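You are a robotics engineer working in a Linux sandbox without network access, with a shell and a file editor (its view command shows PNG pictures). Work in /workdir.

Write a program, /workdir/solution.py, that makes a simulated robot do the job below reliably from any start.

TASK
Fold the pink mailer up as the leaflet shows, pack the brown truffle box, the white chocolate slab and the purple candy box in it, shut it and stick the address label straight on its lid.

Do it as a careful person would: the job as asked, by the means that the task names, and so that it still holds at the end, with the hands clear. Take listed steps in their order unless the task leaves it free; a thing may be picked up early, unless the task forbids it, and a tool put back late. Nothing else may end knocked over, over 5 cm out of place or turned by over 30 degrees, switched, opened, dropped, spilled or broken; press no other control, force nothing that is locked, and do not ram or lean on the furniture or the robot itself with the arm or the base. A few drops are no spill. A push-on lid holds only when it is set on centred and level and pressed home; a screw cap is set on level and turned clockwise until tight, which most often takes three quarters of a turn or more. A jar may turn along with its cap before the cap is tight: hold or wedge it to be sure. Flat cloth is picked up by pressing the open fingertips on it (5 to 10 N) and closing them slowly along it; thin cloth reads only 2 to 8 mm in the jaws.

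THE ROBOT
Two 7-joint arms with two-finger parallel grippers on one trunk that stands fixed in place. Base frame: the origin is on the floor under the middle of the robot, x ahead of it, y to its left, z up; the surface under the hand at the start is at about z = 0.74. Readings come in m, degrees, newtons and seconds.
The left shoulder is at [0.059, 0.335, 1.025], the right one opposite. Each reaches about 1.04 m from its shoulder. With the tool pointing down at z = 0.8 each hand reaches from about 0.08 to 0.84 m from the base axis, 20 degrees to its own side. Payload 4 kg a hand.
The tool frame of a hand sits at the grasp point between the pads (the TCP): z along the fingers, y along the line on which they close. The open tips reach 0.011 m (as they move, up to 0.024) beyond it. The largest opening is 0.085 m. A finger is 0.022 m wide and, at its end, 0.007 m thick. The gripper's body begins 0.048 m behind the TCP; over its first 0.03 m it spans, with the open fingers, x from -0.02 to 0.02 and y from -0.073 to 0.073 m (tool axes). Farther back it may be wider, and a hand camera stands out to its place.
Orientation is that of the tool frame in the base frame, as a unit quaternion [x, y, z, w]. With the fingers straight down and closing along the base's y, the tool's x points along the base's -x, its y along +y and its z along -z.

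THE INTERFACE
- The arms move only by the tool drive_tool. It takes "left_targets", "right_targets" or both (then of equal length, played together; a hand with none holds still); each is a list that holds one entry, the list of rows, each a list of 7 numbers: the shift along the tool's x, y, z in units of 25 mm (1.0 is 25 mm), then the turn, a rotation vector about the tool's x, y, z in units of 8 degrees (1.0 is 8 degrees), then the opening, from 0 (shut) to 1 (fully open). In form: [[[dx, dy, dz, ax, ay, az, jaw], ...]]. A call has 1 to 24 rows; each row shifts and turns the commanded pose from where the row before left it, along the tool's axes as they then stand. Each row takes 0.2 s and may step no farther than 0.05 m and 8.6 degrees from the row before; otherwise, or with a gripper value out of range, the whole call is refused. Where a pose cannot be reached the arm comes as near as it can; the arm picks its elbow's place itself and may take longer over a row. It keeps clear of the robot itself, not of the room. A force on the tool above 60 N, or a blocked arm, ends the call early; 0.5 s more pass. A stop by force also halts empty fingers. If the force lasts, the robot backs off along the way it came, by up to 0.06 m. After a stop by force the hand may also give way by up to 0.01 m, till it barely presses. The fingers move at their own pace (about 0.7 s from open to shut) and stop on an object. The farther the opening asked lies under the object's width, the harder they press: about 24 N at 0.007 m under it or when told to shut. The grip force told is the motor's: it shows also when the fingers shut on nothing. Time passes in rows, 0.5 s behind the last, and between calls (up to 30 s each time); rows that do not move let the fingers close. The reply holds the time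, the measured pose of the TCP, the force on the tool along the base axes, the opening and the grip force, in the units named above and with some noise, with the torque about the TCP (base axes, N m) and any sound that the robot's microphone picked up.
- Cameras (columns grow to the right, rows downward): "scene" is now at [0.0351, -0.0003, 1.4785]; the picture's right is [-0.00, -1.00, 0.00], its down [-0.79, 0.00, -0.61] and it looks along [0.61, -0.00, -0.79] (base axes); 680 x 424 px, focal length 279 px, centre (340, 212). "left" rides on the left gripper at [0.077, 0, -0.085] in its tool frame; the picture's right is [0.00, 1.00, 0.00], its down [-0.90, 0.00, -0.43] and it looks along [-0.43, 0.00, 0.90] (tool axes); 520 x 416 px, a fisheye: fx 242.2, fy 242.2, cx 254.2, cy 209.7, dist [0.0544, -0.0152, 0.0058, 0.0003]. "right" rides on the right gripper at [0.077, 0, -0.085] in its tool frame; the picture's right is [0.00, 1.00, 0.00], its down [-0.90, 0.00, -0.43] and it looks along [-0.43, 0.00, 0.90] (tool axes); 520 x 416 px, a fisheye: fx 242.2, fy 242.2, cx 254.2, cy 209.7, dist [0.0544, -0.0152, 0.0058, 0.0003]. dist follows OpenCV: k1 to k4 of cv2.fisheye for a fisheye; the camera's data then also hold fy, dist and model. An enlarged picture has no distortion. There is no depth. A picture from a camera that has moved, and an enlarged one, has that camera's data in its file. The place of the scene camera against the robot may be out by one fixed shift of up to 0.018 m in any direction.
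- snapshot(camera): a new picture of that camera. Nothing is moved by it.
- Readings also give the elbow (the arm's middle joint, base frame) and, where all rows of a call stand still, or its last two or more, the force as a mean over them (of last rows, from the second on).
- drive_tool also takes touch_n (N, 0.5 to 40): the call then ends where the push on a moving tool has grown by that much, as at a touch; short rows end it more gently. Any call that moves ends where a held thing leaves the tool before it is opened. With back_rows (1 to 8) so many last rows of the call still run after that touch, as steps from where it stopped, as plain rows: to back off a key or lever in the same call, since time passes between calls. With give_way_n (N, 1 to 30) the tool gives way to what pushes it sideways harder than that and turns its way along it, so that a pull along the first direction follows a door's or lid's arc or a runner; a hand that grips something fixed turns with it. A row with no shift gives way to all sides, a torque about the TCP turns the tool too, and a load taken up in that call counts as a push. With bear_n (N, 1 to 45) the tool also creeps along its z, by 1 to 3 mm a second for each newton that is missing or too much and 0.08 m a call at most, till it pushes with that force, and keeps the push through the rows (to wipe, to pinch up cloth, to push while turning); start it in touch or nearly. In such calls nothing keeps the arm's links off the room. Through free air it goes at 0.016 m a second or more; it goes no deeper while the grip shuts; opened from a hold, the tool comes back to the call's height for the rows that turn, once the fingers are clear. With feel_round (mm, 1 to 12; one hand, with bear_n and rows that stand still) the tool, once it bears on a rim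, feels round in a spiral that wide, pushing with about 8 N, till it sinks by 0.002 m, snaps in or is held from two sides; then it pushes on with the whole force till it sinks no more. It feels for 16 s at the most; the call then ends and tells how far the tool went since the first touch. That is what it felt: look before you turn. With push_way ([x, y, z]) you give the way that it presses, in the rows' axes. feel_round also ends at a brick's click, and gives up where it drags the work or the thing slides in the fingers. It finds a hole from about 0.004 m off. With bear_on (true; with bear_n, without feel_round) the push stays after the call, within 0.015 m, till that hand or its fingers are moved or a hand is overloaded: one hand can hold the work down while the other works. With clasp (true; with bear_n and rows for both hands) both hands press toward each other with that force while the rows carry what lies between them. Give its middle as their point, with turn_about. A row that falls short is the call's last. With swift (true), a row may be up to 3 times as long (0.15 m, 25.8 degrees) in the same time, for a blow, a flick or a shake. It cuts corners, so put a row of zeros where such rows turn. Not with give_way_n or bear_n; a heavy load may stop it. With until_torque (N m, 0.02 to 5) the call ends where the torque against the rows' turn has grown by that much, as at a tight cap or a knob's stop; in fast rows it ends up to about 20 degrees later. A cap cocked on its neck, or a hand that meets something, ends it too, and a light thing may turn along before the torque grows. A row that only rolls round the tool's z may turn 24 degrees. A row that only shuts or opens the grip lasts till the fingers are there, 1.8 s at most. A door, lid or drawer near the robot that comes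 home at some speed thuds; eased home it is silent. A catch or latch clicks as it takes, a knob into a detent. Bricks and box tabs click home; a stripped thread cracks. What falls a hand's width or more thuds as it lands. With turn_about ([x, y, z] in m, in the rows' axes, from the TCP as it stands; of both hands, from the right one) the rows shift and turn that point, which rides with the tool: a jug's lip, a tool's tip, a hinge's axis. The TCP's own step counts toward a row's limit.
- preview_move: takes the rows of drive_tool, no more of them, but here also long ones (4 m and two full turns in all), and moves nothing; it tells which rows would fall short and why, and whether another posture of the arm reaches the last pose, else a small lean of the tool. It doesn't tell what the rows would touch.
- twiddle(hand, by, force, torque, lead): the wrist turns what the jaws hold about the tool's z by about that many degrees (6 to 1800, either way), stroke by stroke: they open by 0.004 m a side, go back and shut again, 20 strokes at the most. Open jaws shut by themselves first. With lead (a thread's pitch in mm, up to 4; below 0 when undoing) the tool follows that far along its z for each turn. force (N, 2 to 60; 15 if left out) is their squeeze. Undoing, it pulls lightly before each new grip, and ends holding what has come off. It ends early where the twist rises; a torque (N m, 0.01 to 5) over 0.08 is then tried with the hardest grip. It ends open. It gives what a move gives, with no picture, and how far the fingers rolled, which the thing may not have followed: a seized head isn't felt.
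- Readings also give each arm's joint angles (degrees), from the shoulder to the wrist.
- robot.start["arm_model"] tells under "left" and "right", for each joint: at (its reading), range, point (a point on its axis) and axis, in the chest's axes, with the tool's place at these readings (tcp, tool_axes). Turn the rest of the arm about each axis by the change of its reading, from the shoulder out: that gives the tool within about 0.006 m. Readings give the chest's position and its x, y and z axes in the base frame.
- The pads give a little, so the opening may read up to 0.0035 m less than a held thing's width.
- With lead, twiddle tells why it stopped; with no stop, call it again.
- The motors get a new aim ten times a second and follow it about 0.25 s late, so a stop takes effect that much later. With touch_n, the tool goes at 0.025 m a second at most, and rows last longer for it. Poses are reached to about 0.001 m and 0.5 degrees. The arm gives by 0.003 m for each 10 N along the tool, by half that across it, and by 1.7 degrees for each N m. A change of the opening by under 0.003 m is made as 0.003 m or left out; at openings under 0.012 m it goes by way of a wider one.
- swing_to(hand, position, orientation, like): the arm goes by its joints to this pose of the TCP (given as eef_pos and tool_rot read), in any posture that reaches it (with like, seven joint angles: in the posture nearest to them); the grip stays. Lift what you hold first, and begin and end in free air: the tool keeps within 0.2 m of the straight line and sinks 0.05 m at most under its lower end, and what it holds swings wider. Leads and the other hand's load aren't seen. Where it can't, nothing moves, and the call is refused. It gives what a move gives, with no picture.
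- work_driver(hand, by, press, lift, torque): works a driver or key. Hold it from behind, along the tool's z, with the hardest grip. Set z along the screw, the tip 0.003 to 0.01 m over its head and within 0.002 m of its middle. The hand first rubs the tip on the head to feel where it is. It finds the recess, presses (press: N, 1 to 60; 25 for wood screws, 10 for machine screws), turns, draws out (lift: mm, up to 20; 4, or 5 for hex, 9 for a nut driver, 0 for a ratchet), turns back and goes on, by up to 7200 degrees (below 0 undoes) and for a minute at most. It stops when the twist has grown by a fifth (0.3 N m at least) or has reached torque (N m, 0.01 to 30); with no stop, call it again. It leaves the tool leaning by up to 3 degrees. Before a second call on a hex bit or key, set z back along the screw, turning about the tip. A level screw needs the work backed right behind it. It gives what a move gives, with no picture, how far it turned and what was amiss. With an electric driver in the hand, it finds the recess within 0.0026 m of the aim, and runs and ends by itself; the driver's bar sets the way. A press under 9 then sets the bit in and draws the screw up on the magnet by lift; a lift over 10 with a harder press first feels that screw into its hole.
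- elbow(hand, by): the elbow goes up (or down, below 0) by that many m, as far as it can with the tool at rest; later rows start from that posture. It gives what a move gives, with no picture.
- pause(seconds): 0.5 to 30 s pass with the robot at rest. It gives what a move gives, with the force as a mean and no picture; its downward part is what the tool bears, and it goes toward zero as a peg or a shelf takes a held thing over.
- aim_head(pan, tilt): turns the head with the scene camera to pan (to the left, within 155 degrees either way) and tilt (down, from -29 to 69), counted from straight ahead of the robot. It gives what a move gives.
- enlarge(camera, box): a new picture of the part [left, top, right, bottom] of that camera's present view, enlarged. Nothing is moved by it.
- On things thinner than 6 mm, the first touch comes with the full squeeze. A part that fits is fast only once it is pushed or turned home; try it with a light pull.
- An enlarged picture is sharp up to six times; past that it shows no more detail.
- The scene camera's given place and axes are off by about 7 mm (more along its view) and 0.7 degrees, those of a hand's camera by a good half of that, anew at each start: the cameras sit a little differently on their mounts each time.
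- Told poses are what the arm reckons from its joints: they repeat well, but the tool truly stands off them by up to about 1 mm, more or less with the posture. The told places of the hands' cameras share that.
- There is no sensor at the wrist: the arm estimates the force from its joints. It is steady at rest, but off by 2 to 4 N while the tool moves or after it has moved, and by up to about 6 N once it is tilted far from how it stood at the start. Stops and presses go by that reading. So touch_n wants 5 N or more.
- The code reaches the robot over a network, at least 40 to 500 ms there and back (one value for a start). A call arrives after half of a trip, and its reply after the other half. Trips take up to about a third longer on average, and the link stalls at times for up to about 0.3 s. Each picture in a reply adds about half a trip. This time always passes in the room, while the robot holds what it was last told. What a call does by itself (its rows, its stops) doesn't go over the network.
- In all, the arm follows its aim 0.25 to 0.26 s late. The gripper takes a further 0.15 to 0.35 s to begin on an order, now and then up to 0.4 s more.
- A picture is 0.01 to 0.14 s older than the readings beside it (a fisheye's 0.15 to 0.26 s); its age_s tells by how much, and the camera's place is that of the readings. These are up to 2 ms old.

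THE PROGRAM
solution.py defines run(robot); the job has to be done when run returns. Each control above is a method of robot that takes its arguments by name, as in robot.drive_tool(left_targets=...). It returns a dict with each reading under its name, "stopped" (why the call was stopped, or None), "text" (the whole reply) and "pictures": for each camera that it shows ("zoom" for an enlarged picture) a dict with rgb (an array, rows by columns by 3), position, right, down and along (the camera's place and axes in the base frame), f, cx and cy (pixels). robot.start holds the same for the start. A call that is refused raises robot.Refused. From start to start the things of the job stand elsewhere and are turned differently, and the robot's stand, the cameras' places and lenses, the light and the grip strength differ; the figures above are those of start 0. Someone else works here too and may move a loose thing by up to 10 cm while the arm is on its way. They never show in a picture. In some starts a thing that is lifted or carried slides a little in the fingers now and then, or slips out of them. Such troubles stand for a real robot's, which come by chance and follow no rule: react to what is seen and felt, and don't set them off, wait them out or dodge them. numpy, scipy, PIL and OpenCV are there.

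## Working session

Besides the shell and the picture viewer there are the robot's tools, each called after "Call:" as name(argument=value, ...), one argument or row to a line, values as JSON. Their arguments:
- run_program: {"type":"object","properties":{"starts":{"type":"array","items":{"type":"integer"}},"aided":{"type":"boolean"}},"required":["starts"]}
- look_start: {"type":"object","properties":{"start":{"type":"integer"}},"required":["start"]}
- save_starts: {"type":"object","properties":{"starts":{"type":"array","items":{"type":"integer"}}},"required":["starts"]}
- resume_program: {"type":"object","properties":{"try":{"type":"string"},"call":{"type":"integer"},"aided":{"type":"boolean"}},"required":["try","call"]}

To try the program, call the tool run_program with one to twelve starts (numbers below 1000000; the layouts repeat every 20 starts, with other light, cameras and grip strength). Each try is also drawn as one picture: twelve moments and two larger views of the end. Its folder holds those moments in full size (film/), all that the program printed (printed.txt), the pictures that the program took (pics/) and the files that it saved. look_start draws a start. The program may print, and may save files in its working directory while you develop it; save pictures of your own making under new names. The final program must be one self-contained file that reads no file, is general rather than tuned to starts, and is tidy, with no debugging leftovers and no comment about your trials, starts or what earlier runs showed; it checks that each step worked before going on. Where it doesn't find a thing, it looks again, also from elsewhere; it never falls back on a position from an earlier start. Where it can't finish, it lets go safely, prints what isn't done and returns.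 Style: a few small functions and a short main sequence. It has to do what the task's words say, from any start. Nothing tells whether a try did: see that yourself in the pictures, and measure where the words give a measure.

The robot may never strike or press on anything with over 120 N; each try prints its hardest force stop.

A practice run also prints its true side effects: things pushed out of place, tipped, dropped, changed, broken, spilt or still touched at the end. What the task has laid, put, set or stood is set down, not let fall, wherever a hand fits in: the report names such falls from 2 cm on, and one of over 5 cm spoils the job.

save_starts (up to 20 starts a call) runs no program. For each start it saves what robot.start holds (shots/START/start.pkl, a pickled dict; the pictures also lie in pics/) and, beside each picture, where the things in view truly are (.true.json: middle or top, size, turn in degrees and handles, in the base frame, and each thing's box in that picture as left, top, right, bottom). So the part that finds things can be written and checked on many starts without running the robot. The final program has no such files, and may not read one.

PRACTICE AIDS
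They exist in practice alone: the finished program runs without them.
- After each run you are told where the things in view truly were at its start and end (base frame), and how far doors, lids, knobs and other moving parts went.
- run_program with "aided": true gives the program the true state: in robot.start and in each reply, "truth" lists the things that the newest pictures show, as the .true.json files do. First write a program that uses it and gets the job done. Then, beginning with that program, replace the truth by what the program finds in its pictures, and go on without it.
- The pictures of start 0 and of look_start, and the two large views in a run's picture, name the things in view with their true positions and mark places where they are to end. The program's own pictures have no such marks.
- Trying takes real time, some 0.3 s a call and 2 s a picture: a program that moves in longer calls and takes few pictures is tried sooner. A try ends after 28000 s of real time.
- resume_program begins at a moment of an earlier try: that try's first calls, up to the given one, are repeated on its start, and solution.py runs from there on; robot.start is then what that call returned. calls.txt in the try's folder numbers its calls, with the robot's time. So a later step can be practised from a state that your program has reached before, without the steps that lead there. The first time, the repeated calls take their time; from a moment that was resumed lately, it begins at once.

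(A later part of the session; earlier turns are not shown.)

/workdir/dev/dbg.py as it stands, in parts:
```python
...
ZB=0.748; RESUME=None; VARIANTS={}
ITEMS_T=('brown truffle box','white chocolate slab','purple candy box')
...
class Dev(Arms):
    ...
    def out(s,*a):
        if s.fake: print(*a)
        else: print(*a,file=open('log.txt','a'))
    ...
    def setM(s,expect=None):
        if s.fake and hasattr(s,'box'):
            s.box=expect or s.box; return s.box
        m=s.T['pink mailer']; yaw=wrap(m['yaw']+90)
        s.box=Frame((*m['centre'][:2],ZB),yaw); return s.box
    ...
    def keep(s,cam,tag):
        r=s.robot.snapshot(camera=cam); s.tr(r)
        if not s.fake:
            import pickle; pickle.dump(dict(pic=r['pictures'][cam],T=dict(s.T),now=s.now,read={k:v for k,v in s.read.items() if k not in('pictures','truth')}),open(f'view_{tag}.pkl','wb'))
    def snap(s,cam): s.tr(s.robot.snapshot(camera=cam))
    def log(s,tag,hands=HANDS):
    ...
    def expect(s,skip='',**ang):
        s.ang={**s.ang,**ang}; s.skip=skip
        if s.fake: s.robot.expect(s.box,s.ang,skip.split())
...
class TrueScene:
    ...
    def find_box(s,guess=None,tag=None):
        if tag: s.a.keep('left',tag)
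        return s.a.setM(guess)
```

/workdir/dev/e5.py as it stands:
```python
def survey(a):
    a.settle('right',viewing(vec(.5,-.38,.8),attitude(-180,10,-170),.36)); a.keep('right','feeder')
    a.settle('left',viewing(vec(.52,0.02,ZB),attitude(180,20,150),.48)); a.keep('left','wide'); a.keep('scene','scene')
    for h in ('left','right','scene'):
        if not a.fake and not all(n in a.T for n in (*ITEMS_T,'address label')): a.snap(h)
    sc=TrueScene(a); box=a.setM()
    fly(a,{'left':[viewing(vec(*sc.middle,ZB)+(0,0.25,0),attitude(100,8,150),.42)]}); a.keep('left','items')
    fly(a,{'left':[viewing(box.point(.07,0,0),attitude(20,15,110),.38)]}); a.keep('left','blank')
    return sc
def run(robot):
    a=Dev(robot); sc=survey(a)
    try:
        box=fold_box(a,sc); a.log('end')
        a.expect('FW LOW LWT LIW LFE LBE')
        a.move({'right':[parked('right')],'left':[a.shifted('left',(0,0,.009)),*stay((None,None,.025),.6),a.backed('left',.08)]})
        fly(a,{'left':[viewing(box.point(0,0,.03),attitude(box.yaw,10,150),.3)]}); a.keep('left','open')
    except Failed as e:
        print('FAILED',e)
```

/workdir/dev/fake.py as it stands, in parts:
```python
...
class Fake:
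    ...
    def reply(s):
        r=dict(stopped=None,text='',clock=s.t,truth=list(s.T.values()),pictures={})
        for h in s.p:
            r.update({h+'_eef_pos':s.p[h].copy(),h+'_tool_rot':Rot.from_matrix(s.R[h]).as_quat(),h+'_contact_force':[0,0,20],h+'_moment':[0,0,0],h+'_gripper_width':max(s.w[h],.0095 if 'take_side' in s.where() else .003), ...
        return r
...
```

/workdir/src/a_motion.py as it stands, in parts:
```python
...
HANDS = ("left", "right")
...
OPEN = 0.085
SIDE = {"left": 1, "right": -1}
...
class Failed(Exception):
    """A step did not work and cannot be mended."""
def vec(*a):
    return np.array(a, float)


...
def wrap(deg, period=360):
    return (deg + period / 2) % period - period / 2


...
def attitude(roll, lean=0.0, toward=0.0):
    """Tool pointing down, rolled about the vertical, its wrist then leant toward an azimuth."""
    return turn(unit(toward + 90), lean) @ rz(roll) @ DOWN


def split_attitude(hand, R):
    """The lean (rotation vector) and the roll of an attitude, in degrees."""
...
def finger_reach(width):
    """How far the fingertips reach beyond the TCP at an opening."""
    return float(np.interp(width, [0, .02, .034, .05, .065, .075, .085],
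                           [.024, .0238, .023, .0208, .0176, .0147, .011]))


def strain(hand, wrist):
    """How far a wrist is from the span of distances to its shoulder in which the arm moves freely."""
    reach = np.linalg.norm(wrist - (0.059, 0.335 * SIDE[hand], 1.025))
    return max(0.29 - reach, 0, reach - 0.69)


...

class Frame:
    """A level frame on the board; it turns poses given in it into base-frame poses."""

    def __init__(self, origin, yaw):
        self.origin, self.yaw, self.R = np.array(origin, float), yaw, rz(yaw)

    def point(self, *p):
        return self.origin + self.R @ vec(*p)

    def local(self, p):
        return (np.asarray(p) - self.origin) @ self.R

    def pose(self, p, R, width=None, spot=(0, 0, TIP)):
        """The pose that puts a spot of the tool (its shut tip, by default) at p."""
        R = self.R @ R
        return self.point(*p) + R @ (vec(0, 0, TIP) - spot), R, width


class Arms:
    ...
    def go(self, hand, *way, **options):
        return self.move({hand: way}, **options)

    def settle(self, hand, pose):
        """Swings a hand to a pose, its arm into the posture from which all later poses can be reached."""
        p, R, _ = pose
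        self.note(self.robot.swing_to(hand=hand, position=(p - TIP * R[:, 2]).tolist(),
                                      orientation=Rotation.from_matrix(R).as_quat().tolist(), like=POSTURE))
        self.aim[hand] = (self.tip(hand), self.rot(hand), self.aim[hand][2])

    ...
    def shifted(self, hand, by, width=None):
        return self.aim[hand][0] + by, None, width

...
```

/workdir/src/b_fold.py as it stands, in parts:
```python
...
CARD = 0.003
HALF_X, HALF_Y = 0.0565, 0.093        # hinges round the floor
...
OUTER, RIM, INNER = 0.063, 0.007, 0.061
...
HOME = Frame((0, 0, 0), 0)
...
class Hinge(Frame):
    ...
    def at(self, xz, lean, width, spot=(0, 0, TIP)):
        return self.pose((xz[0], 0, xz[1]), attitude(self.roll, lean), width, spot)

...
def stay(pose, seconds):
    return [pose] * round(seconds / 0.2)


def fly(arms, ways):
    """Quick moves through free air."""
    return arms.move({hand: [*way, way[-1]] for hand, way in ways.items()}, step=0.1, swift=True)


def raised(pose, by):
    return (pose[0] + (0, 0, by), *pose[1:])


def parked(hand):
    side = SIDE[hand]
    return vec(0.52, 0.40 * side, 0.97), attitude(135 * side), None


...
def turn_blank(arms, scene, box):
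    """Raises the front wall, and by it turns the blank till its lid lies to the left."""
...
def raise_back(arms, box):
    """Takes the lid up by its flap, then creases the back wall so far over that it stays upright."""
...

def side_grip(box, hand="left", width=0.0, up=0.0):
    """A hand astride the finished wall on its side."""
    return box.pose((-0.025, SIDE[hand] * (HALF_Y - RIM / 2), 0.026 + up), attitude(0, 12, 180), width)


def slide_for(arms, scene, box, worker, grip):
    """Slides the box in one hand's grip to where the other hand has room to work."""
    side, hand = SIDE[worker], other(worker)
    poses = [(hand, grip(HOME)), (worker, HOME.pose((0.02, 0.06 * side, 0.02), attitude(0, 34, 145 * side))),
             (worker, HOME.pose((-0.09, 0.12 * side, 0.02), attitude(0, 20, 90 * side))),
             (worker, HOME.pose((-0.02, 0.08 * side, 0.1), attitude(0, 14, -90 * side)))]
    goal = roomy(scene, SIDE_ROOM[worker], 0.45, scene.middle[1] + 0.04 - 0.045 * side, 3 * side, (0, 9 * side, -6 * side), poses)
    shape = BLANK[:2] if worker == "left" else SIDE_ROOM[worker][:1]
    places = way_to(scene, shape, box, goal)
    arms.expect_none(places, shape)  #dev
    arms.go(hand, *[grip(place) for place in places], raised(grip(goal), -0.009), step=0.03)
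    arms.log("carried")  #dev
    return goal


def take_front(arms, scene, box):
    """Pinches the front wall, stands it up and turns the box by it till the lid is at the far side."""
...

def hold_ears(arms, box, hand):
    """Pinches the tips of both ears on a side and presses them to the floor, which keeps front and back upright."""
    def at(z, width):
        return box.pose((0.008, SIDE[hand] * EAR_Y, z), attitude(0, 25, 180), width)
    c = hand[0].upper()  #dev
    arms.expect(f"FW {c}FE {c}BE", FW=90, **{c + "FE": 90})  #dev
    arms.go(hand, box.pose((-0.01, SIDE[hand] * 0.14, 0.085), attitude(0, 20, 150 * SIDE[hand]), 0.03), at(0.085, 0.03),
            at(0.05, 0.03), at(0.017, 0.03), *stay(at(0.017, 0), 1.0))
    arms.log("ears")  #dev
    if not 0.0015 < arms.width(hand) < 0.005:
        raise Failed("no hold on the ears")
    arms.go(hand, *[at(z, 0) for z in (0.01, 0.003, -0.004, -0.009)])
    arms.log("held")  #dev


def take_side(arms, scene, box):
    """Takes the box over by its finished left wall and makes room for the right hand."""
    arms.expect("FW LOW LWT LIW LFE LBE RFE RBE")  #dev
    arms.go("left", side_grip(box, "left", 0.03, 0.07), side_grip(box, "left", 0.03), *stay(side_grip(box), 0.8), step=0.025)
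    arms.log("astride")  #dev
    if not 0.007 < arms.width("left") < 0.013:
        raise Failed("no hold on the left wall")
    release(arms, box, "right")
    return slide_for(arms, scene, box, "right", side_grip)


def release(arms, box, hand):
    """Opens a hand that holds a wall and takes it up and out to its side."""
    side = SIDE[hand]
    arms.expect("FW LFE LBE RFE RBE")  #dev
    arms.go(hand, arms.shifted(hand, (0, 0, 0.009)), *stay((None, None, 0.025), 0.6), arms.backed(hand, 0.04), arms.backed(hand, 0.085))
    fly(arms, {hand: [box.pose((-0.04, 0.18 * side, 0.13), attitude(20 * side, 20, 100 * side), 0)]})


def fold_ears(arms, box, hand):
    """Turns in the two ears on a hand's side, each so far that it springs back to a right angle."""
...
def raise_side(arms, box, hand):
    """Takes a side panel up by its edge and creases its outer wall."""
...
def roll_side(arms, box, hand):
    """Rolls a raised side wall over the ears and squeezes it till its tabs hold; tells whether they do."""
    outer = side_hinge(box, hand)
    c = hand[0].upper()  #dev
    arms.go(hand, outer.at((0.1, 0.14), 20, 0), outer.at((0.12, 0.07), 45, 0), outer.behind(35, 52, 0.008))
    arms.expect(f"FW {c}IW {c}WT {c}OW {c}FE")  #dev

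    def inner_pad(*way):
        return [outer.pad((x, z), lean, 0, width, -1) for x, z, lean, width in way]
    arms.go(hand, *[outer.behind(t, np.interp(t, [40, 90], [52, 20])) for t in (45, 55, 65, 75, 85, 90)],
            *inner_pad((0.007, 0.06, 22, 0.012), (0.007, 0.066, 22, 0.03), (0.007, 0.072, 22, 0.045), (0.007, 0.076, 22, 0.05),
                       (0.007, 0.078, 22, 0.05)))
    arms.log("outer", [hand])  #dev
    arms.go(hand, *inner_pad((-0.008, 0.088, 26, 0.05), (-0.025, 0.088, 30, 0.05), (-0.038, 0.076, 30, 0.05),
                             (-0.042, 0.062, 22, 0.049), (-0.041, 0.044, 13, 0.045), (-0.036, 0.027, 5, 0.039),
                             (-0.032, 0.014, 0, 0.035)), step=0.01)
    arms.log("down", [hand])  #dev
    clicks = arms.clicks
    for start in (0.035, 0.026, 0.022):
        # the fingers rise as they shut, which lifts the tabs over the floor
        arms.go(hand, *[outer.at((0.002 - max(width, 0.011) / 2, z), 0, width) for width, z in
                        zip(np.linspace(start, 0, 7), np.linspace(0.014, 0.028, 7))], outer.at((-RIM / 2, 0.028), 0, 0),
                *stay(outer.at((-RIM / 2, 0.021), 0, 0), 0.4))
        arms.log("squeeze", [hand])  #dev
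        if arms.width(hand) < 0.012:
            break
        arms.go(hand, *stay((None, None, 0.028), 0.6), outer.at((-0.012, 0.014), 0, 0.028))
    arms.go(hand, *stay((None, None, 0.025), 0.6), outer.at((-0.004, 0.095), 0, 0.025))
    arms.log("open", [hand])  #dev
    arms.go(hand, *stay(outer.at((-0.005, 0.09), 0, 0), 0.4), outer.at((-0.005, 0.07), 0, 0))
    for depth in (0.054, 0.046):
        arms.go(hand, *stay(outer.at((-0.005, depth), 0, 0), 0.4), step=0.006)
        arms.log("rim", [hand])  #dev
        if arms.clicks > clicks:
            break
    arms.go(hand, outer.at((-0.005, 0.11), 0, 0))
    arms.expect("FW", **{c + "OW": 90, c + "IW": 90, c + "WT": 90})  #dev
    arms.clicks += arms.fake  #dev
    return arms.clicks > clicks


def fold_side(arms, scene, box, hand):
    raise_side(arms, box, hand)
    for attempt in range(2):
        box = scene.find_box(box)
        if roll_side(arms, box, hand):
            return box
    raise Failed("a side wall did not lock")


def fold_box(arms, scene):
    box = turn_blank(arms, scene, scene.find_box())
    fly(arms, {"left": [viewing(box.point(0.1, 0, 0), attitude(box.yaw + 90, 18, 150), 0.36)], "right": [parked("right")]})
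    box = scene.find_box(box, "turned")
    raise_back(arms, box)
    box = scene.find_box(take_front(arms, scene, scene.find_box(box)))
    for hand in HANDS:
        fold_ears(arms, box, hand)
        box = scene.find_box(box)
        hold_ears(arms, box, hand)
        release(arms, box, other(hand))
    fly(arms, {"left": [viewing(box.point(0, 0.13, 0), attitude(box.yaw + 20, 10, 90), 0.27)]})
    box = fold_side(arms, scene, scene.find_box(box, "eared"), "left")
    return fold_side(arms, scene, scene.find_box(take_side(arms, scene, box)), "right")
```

View /workdir/pics/s.png

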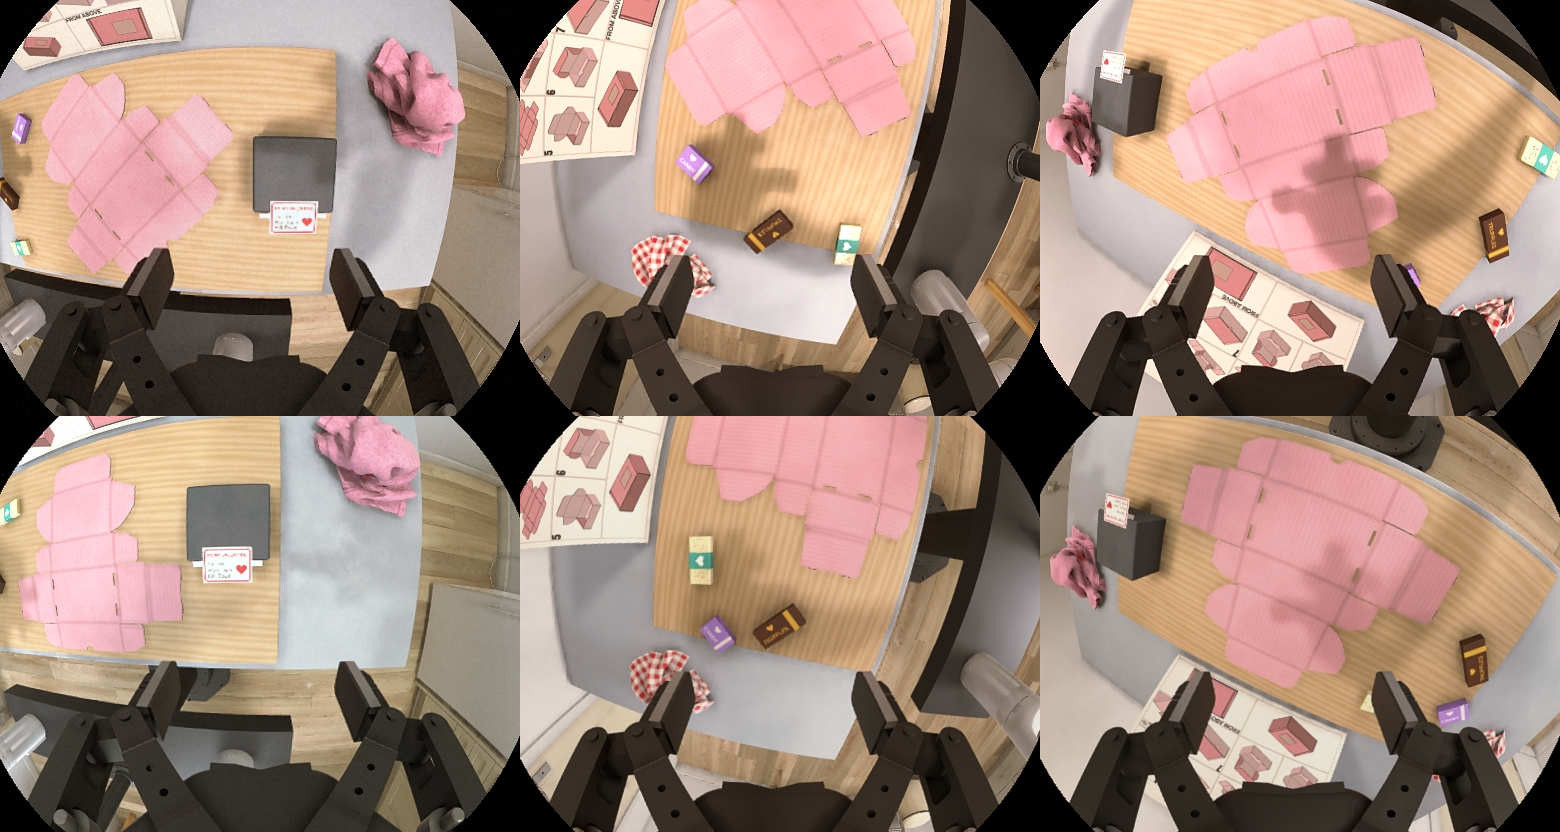

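```bash
cd /workdir && cp src/b_fold.py dev/b_fold_H.py && python3 - <<'E'
import re
s=open('src/b_fold.py').read()
# drop plan H
a=s.index('def hold_ears'); b=s.index('def take_side'); s=s[:a]+s[b:]
s=s.replace('''    arms.go("left", side_grip(box, "left", 0.03, 0.07), side_grip(box, "left", 0.03), *stay(side_grip(box), 0.8), step=0.025)
''','''    arms.go("left", *stay(side_grip(box), 0.8))
''')
s=s.replace('''def side_grip(box, hand="left", width=0.0, up=0.0):
    """A hand astride the finished wall on its side."""
    return box.pose((-0.025, SIDE[hand] * (HALF_Y - RIM / 2), 0.026 + up), attitude(0, 12, 180), width)
''','''def side_grip(box, hand="left", width=0.0, x=-0.025, z=0.026, lean=12):
    """A hand astride the double wall on its side."""
    return box.pose((x, SIDE[hand] * (HALF_Y - RIM / 2), z), attitude(0, lean, 180), width)
''')
s=s.replace('''(worker, HOME.pose((-0.02, 0.08 * side, 0.1), attitude(0, 14, -90 * side)))]''','''(worker, HOME.pose((-0.02, 0.08 * side, 0.1), attitude(0, 14, -90 * side))), (worker, side_grip(HOME, worker, 0, 0.03, 0.02, 40))]''')
a=s.index('    clicks = arms.clicks\n'); b=s.index('def fold_side')
s=s[:a]+'''    for start in (0.035, 0.026, 0.022):
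        # the fingers rise as they shut, which lifts the tabs over the floor
        arms.go(hand, *[outer.at((0.002 - max(width, 0.011) / 2, z), 0, width) for width, z in
                        zip(np.linspace(start, 0, 7), np.linspace(0.014, 0.028, 7))], outer.at((-RIM / 2, 0.028), 0, 0),
                *stay(outer.at((-RIM / 2, 0.021), 0, 0), 0.4))
        arms.log("squeeze", [hand])  #dev
        if arms.width(hand) < 0.012:
            return True
        arms.go(hand, *stay((None, None, 0.028), 0.6), outer.at((-0.012, 0.014), 0, 0.028))
    return False


def latch_side(arms, box, hand):
    """Guides the rolled wall between the fingers and presses on its rim with the palm; tells whether its tabs click."""
    def leant(z, width):
        return side_grip(box, hand, width, 0.03, z, 40)
    c = hand[0].upper()  #dev
    arms.expect(f"FW {c}IW {c}WT {c}OW {c}FE {c}BE", **{c + "OW": 90, c + "IW": 90, c + "WT": 90})  #dev
    clicks = arms.clicks
    arms.go(hand, *stay((None, None, 0.015), 0.4), side_grip(box, hand, 0.015, 0.005, 0.026, 20))
    for width in (0.0095, 0.0088, 0.0099, 0.008):
        arms.go(hand, *stay(leant(0.028, 0.015), 0.6), *stay(leant(0.026, width), 0.8),
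                *[leant(z, width) for z in (0.016, 0.01, 0.004, -0.001, -0.006, -0.006)])
        arms.log("palm", [hand])  #dev
        arms.clicks += arms.fake  #dev
        if arms.clicks > clicks:
            break
    arms.go(hand, leant(0.01, width), *stay(leant(0.024, 0.025), 0.4), side_grip(box, hand, 0.025))
    return arms.clicks > clicks


'''+s[b:]
s=s.replace('"""Rolls a raised side wall over the ears and squeezes it till its tabs hold; tells whether they do."""','"""Rolls a raised side wall over the ears and squeezes it; tells whether it lies double."""')
a=s.index('def fold_side')
s=s[:a]+'''def fold_side(arms, scene, box, hand):
    fold_ears(arms, box, hand)
    box = scene.find_box(box)
    raise_side(arms, box, hand)
    for attempt in range(2):
        box = scene.find_box(box)
        if roll_side(arms, box, hand) and latch_side(arms, box, hand):
            return box
        arms.go(hand, *stay((None, None, 0.03), 0.6), arms.shifted(hand, (0, 0, 0.09)))
    raise Failed("a side wall did not lock")


def fold_box(arms, scene):
    box = turn_blank(arms, scene, scene.find_box())
    fly(arms, {"left": [viewing("left", box.point(0.1, 0, 0), box.yaw + 90, 0.34)], "right": [parked("right")]})
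    box = scene.find_box(box, "turned")
    raise_back(arms, box)
    box = fold_side(arms, scene, scene.find_box(take_front(arms, scene, scene.find_box(box))), "left")
    box = fold_side(arms, scene, scene.find_box(take_side(arms, scene, box)), "right")
    release(arms, box, "right")
    fly(arms, {"right": [parked("right")]})
    goal = Frame((0.47, scene.middle[1], scene.top), 0)
    arms.go("left", side_grip(box), side_grip(goal), step=0.03)
    box = scene.find_box(goal)
    release(arms, box, "left")
    return box
'''
s=s.replace('''    arms.expect("FW LFE LBE RFE RBE")  #dev
    arms.go(hand, arms.shifted(hand, (0, 0, 0.009)),''','''    arms.expect("FW LFE LBE RFE RBE LOW LWT LIW ROW RWT RIW")  #dev
    arms.go(hand, arms.shifted(hand, (0, 0, 0.009)),''')
open('src/b_fold.py','w').write(s)

s=open('src/a_motion.py').read()
a=s.index('def strain'); b=s.index('class Frame')
s=s[:a]+'''def shoulder(hand):
    return vec(0.059, 0.335 * SIDE[hand], 1.025)


def strain(hand, wrist, near=0.29, far=0.69):
    """How far a wrist is from the span of distances to its shoulder in which the arm moves freely."""
    reach = np.linalg.norm(wrist - shoulder(hand))
    return max(near - reach, 0, reach - far)


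def wrist_at(pose):
    return pose[0] - 0.334 * pose[1][:, 2]


def viewing(hand, point, roll, distance):
    """An easy pose from which a hand's camera sees a point at a distance, clear of the open fingers."""
    x, y, _ = shoulder(hand) - point
    attitudes = [attitude(roll, lean, np.degrees(np.arctan2(y, x))) for lean in sorted(range(-20, 41, 4), key=abs)]
    poses = [(point - R @ (distance * vec(-0.225, 0, 0.974) + (0.077, 0, -0.109)), R, OPEN) for R in attitudes]
    return min(poses, key=lambda pose: strain(hand, wrist_at(pose), 0.47, 0.68))


'''+s[b:]
open('src/a_motion.py','w').write(s)

open('src/c_pack.py','w').write('''

# What is packed: size, and where it comes to lie across the mailer.
ITEMS = {"brown truffle box": ((0.09, 0.04, 0.019), -0.053), "white chocolate slab": ((0.085, 0.04, 0.016), 0.053),
         "purple candy box": ((0.06, 0.042, 0.019), 0.0)}
ITEM_X = 0.005
GRIP_Z = 0.008                        # height of the fingertips' middle over the underside of a held item


def item_grip(item, lean, width, up=0.0):
    return item.pose((0, 0, GRIP_Z + up), attitude(0, lean, 180), width, (0, 0, finger_reach(0.04)))


def choose_grip(box, item):
    """The way round and the lean in which an item is easy to take, with the camera clear of the raised lid."""
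    def cost(choice):
        pose = item_grip(*choice, 0)
        x, y, _ = box.local(pose[0] + pose[1] @ (0.08, 0, -0.125))
        clear = np.hypot(max(abs(x - 0.07) - 0.02, 0), max(abs(y) - 0.135, 0))
        roll = split_attitude("left", pose[1])[1]
        return (10 * strain("left", wrist_at(pose), 0.33) + 10 * max(0, 0.07 - clear) + 0.004 * choice[1] + 0.0005 * abs(roll)
                + (not -25 < roll < 305))
    return min(((Frame(item.origin, item.yaw + flip), lean) for flip in (0, 180) for lean in (14, 21, 28)), key=cost)


def take_item(arms, scene, box, name):
    """Picks an item up across its width; gives the hand's lean."""
    width = ITEMS[name][0][1]
    item, lean = choose_grip(box, scene.find_item(name))
    fly(arms, {"left": [item_grip(item, lean, 0.06, 0.2), item_grip(item, lean, 0.06, 0.12)]})
    arms.keep("left", "item%d" % list(ITEMS).index(name))  #dev
    item = scene.find_item(name, item)
    arms.ignore(name)  #dev
    arms.go("left", *[item_grip(item, lean, width + 0.016, up) for up in (0.04, 0.015, 0)], *stay((None, None, width - 0.008), 0.8))
    arms.log("took", ["left"])  #dev
    arms.go("left", item_grip(item, lean, None, 0.02), item_grip(item, lean, None, 0.12), carrying=True)
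    return lean


def put_item(arms, box, name, lean):
    """Sets the held item down on the mailer's floor and pushes it to its place."""
    (_, width, _), y = ITEMS[name]
    side = np.sign(y)
    spot = Frame(box.point(ITEM_X, 0.018 * side, CARD), box.yaw)
    arms.go("left", item_grip(Frame(box.point(-0.06, 0.16, 0), box.yaw), lean, None, 0.13), item_grip(spot, lean, None, 0.09), carrying=True)
    arms.keep("left", "held%d" % list(ITEMS).index(name))  #dev
    arms.go("left", *[item_grip(spot, lean, None, up) for up in (0.05, 0.015, 0.004, -0.001)], carrying=True)
    arms.log("set", ["left"])  #dev
    arms.go("left", *stay((None, None, width + 0.007), 0.8), item_grip(spot, lean, None, 0.03))
    if side:
        def finger(y, z):
            return box.pose((ITEM_X, y, z), attitude(0, 14, 180), 0)
        arms.go("left", *stay(finger(-0.018 * side, 0.04), 0.6), finger(-0.018 * side, 0.009))
        arms.go("left", finger(y - side * (width / 2 + 0.0075), 0.009), finger(0.01 * side, 0.012), step=0.012)
    arms.go("left", item_grip(spot, 14, None, 0.1))
    arms.items()  #dev


def pack(arms, scene, box):
    for name in ITEMS:
        lean = take_item(arms, scene, box, name)
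        box = scene.find_box(box)
        put_item(arms, box, name, lean)
        fly(arms, {"left": [box.pose((-0.06, 0.12, 0.2), attitude(0, 14, 180), OPEN)]})
    return box
''')
s=open('dev/dbg.py').read()
s=s.replace('''    def snap(s,cam)''','''    def ignore(s,n):
        if s.fake: s.robot.off.add(n)
    def items(s):
        if s.fake: return
        m=s.T['pink mailer']; F=Frame(m['centre'],m['yaw']+90)
        s.out('items',[(n.split()[1],*np.round(F.local(s.T[n]['centre'])*1000).astype(int).tolist(),round(wrap(s.T[n]['yaw']-F.yaw,180)),s.T[n].get('tilt')) for n in ITEMS_T if n in s.T],'box',np.round(s.box.local(m['centre'])*1000),round(wrap(F.yaw-s.box.yaw),1))
    def snap(s,cam)''')
s+='''    def find_item(s,name,guess=None):
        t=s.a.T[name]; yaw=t['yaw'] if guess is None else guess.yaw+wrap(t['yaw']-guess.yaw,180)
        return Frame((*t['centre'][:2],ZB),yaw)
'''
open('dev/dbg.py','w').write(s)
open('dev/e5.py','w').write('''def survey(a):
    for h in HANDS: a.settle(h,parked(h))
    a.keep('scene','scene')
    fly(a,{'left':[viewing('left',vec(.53,-0.03,ZB),180,.38)]}); a.keep('left','wide')
    for h in ('left','right','scene'):
        if not a.fake and not all(n in a.T for n in (*ITEMS_T,'address label')): a.snap(h)
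    sc=TrueScene(a); box=a.setM()
    fly(a,{'left':[viewing('left',box.point(.06,0,0),20,.33)]}); a.keep('left','blank')
    return sc
def run(robot):
    a=Dev(robot); sc=survey(a)
    try:
        box=fold_box(a,sc); a.log('end'); a.expect('')
        fly(a,{'left':[viewing('left',box.point(0,0,.03),box.yaw+10,.27)]}); a.keep('left','open'); a.log('open')
        box=pack(a,sc,box)
        fly(a,{'left':[viewing('left',box.point(0,0,.03),box.yaw+10,.27)]}); a.keep('left','packed'); a.log('packed'); a.items()
    except Failed as e:
        print('FAILED',e)
''')
E
cat > mk.sh <<'E'
#!/bin/bash
cd /workdir; cat src/[a-c]_*.py dev/dbg.py "$@" > solution.py; python3 -c "import ast;ast.parse(open('solution.py').read())"
E
sed -i "s/.0095 if 'take_side' in s.where() else .003/.0095 if 'take_side' in s.where() else .04 if '_item' in s.where() else .003/" dev/fake.py
./mk.sh dev/e5.py && time python3 dev/fake.py all
```

```text
time [273, 280, 284, 270, 276, 281, 280, 280, 276, 277, 279, 275, 282, 275, 270, 276, 280, 272, 282, 271]
take_edge:316/lift_edge:293 | left low 1 [4, 5, 6, 7, 8, 9, 10, 12, 13, 16, 17, 18, 0, 2, 15]
fold_side:552/fold_ears:473 | left link-LLW 2 ALL
fold_side:552/fold_ears:473 | right link-RLW 2 ALL
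pack:637/take_item:606 | left tip-TF -7 [15, 19, 18, 0, 9, 4, 2]
pack:637/take_item:606 | left j7 margin 0 [18, 14, 0]
take_edge:316/lift_edge:293 | right low 1 [1, 3, 11, 14, 19]
take_edge:316/lift_edge:293 | right link-BW 1 [1, 19]
pack:637/take_item:606 | left IK -273 [18, 2, 19]
pack:637/take_item:606 | left j4 margin 0 [2, 19]
pack:637/take_item:606 | left j4 2 [2, 19]
raise_back:372 | arms 101 [11, 3]
sweep60 | arms 101 [11, 3]
sweep75 | arms 101 [11, 3]
sweep92 | arms 101 [11, 3]
turn_blank:354 | card-white chocolate slab 4 [4]
take_edge:317/scoop:304 | left link-brown truffle box 6 [4, 19]
take_edge:317/scoop:304 | left link-white chocolate slab 8 [6]
pack:637/take_item:606 | left link-TF -0 [8, 10, 6]
take_edge:316/lift_edge:293 | left tip-purple candy box 9 [7]
take_edge:317/scoop:304 | left tip-purple candy box 9 [7]
take_edge:317/scoop:304 | left knuckle-purple candy box 2 [7]
take_edge:317/scoop:304 | left knuckle-white chocolate slab 4 [9]
turn_blank:347 | hands link/cam 4 [11]
take_edge:316/lift_edge:293 | left link-BW 1 [17]
pack:637/take_item:606 | left j6 margin 0 [18]
take_edge:317/scoop:304 | left knuckle-brown truffle box 2 [19]
raise_back:378 | left j4 20 [19]
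real	1m35.973s
user	3m3.219s
sys	0m2.886s
```

```bash
cd /workdir && for s in 18 2 14; do python3 dev/fake.py $s -v | grep -E "take_item|put_item|pack" | cut -c1-120 | head -24; done
```

```text
77 222 pack:637/take_item:606 {'left': [36, 75, 103, 85, 95, -115, -175]}
78 224 pack:637/take_item:610 {'left': [37, 79, 87, 90, 92, -98, -175]}
79 226 pack:637/take_item:612 {'left': [36, 74, 102, 85, 95, -114, -175]}
80 231 pack:639/put_item:621 {'left': [71, 52, 93, 113, 117, -74, -53]}
81 236 pack:639/put_item:621 {'left': [87, 57, 76, 93, 124, -62, -2]}
82 238 pack:639/put_item:623 {'left': [84, 64, 68, 97, 115, -53, 3]}
83 239 pack:639/put_item:625 {'left': [85, 61, 71, 96, 118, -56, 1]}
84 241 pack:639/put_item:629 {'left': [83, 61, 68, 103, 113, -51, 9]}
85 243 pack:639/put_item:630 {'left': [84, 63, 68, 98, 115, -53, 4]}
86 244 pack:639/put_item:631 {'left': [87, 56, 76, 92, 125, -63, -3]}
87 245 pack:640 {'left': [100, 38, 94, 111, 139, -62, 7]}
88 247 pack:637/take_item:606 {'left': [48, 47, 78, 106, 128, -57, 10]}
89 250 pack:637/take_item:610 {'left': [42, 56, 64, 112, 111, -44, 21]}
90 251 pack:637/take_item:612 {'left': [48, 47, 78, 106, 128, -57, 9]}
91 254 pack:639/put_item:621 {'left': [85, 52, 72, 99, 127, -57, 1]}
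92 256 pack:639/put_item:623 {'left': [81, 59, 63, 102, 117, -47, 7]}
93 258 pack:639/put_item:625 {'left': [82, 56, 66, 102, 121, -50, 5]}
94 259 pack:639/put_item:629 {'left': [83, 61, 64, 97, 119, -50, 0]}
95 261 pack:639/put_item:630 {'left': [82, 59, 64, 101, 118, -48, 5]}
96 263 pack:639/put_item:631 {'left': [85, 51, 72, 98, 129, -57, 0]}
97 264 pack:640 {'left': [100, 34, 90, 111, 143, -59, 3]}
98 266 pack:637/take_item:606 {'left': [41, 69, 83, 56, 125, -95, -85]}
99 269 pack:637/take_item:610 {'left': [43, 78, 79, 63, 120, -84, -84]}
100 271 pack:637/take_item:612 {'left': [41, 69, 83, 56, 126, -95, -86]}
77 219 pack:637/take_item:606 {'left': [13, 40, -7, 79, 20, 66, 68]}
78 222 pack:637/take_item:610 {'left': [14, 50, -5, 85, 22, 51, 63]}
79 224 pack:637/take_item:612 {'left': [13, 40, -7, 79, 20, 66, 68]}
80 228 pack:639/put_item:621 {'left': [36, 44, -28, 82, 38, 55, 103]}
81 229 pack:639/put_item:623 {'left': [38, 51, -23, 86, 43, 44, 97]}
82 231 pack:639/put_item:625 {'left': [37, 49, -25, 85, 41, 48, 99]}
83 233 pack:639/put_item:629 {'left': [35, 48, -22, 93, 45, 40, 96]}
84 235 pack:639/put_item:630 {'left': [37, 50, -23, 88, 43, 44, 97]}
85 236 pack:639/put_item:631 {'left': [35, 43, -28, 82, 37, 56, 104]}
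86 237 pack:640 {'left': [19, 20, -36, 103, 28, 55, 113]}
87 240 pack:637/take_item:606 {'left': [12, 28, 5, 101, -9, 64, -20]}
88 243 pack:637/take_item:610 {'left': [11, 41, 4, 107, -12, 46, -16]}
89 245 pack:637/take_item:612 {'left': [12, 28, 5, 101, -9, 64, -20]}
90 250 pack:639/put_item:621 {'left': [11, 22, -34, 114, 29, 43, 95]}
91 252 pack:639/put_item:621 {'left': [29, 42, -32, 88, 42, 53, 101]}
92 254 pack:639/put_item:623 {'left': [33, 50, -26, 92, 49, 42, 94]}
93 256 pack:639/put_item:625 {'left': [32, 47, -29, 91, 46, 46, 96]}
94 257 pack:639/put_item:629 {'left': [36, 52, -27, 86, 47, 46, 94]}
95 259 pack:639/put_item:630 {'left': [33, 50, -27, 91, 48, 44, 94]}
96 261 pack:639/put_item:631 {'left': [29, 41, -33, 88, 41, 54, 102]}
97 262 pack:640 {'left': [15, 21, -41, 103, 31, 56, 110]}
98 265 pack:637/take_item:606 {'left': [9, 86, 8, 2, -5, 117, 15]}
99 268 pack:637/take_item:610 {'left': [11, 85, 69, 2, -65, 107, 14]}
100 270 pack:637/take_item:612 {'left': [7, 72, 122, 2, -123, 111, 8]}
77 215 pack:637/take_item:606 {'left': [43, 18, 20, 119, -5, 58, 12]}
78 218 pack:637/take_item:610 {'left': [38, 35, 15, 126, -12, 35, 18]}
79 219 pack:637/take_item:612 {'left': [43, 18, 21, 119, -5, 58, 12]}
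80 225 pack:639/put_item:621 {'left': [43, 32, -8, 97, 22, 44, 116]}
81 226 pack:639/put_item:621 {'left': [46, 41, -8, 83, 22, 50, 115]}
82 228 pack:639/put_item:623 {'left': [48, 49, -5, 87, 24, 38, 110]}
83 229 pack:639/put_item:625 {'left': [47, 46, -6, 86, 24, 42, 112]}
84 231 pack:639/put_item:629 {'left': [46, 46, -5, 93, 25, 34, 111]}
85 233 pack:639/put_item:630 {'left': [48, 48, -5, 88, 25, 38, 111]}
86 234 pack:639/put_item:631 {'left': [46, 40, -9, 82, 21, 51, 115]}
87 235 pack:640 {'left': [37, 17, -11, 104, 17, 52, 122]}
88 237 pack:637/take_item:606 {'left': [-4, 19, -26, 120, 17, 30, 165]}
89 240 pack:637/take_item:610 {'left': [12, 34, -7, 127, 35, 6, 148]}
90 241 pack:637/take_item:612 {'left': [-11, 20, -35, 120, 24, 31, 159]}
91 244 pack:639/put_item:621 {'left': [35, 40, -22, 89, 33, 50, 107]}
92 246 pack:639/put_item:623 {'left': [38, 48, -17, 93, 39, 38, 101]}
93 247 pack:639/put_item:625 {'left': [37, 45, -19, 92, 37, 42, 103]}
94 249 pack:639/put_item:629 {'left': [41, 50, -17, 87, 38, 42, 101]}
95 251 pack:639/put_item:630 {'left': [39, 48, -17, 91, 38, 39, 101]}
96 252 pack:639/put_item:631 {'left': [35, 39, -23, 88, 33, 51, 108]}
97 253 pack:640 {'left': [24, 19, -29, 103, 25, 54, 116]}
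98 255 pack:637/take_item:606 {'left': [-4, 26, -15, 105, 22, 39, 133]}
99 258 pack:637/take_item:610 {'left': [3, 39, -5, 112, 31, 19, 122]}
100 259 pack:637/take_item:612 {'left': [-5, 27, -16, 105, 23, 39, 132]}
```

```bash
cd /workdir && python3 - <<'E'
s=open('src/c_pack.py').read()
s=s.replace('''(10 * strain("left", wrist_at(pose), 0.33) + 10 * max(0, 0.07 - clear) + 0.004 * choice[1] + 0.0005 * abs(roll)
                + (not -25 < roll < 305))''','''(10 * strain("left", wrist_at(raised(pose, 0.06)), 0.36, 0.66) + 10 * max(0, 0.07 - clear) + 0.004 * choice[1]
                + 0.0005 * abs(roll) + 0.03 * max(-10 - roll, roll - 240, 0))''')
s=s.replace('''    fly(arms, {"left": [item_grip(item, lean, 0.06, 0.2), item_grip(item, lean, 0.06, 0.12)]})
''','''    fly(arms, {"left": [beside(box, OPEN), item_grip(item, lean, OPEN, 0.12)]})
''')
s=s.replace('''def choose_grip''','''def beside(box, width=None):
    """Where the left hand passes between the items and the open mailer."""
    return box.pose((-0.01, 0.22, 0.15), attitude(0, 5, 180), width)


def choose_grip''')
s=s.replace('item_grip(Frame(box.point(-0.06, 0.16, 0), box.yaw), lean, None, 0.13)','beside(box), box.pose((-0.02, 0.1, 0.13), attitude(0, lean, 180))')
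s=s.replace('''        fly(arms, {"left": [box.pose((-0.06, 0.12, 0.2), attitude(0, 14, 180), OPEN)]})
''','')
s=s.replace('''    arms.go("left", item_grip(spot, 14, None, 0.1))''','''    arms.go("left", item_grip(spot, 14, None, 0.08), box.pose((-0.02, 0.04, 0.14), attitude(0, 14, 180)))''')
open('src/c_pack.py','w').write(s)
E
./mk.sh dev/e5.py && time python3 dev/fake.py all | grep -v "take_edge\|sweep"
```

```text
time [271, 281, 278, 270, 277, 281, 279, 280, 276, 277, 278, 275, 283, 274, 274, 275, 270, 271, 274, 266]
fold_side:552/fold_ears:473 | left link-LLW 2 ALL
fold_side:552/fold_ears:473 | right link-RLW 2 ALL
pack:642/take_item:611 | left j7 margin 0 [19, 2, 0]
raise_back:372 | arms 101 [11, 3]
turn_blank:354 | card-white chocolate slab 4 [4]
turn_blank:347 | hands link/cam 4 [11]
pack:642/take_item:615 | left tip-purple candy box -2 [18]
raise_back:378 | left j4 20 [19]
real	1m40.126s
user	3m13.993s
sys	0m1.647s
```

```bash
cd /workdir && sed -i 's/width + 0.016, up/width + 0.012, up/' src/c_pack.py && ./mk.sh dev/e5.py && for s in 19 0; do python3 dev/fake.py $s -v | grep -E "take_item:61[15]" | cut -c1-120 | head -24; done
```

```text
77 214 pack:642/take_item:611 {'left': [5, 37, -22, 87, 28, 48, 133]}
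78 217 pack:642/take_item:615 {'left': [9, 47, -15, 93, 34, 32, 125]}
86 233 pack:642/take_item:611 {'left': [23, 21, -10, 113, 23, 49, 68]}
87 235 pack:642/take_item:615 {'left': [29, 36, -3, 120, 34, 29, 55]}
95 252 pack:642/take_item:611 {'left': [-24, 63, -70, 66, 58, 71, 175]}
96 254 pack:642/take_item:615 {'left': [-25, 75, -71, 73, 72, 63, 168]}
pack:642/take_item:611 | left j7 margin 0 ALL
77 219 pack:642/take_item:611 {'left': [11, 30, -8, 98, 22, 55, 73]}
78 222 pack:642/take_item:615 {'left': [14, 42, -3, 104, 27, 38, 65]}
86 239 pack:642/take_item:611 {'left': [-6, 55, -41, 59, 35, 62, 174]}
87 241 pack:642/take_item:615 {'left': [-9, 66, -46, 65, 50, 53, 165]}
95 257 pack:642/take_item:611 {'left': [-5, 57, -39, 54, 46, 73, 111]}
96 260 pack:642/take_item:615 {'left': [-5, 64, -35, 61, 50, 60, 105]}
pack:642/take_item:611 | left j7 margin 1 ALL
```

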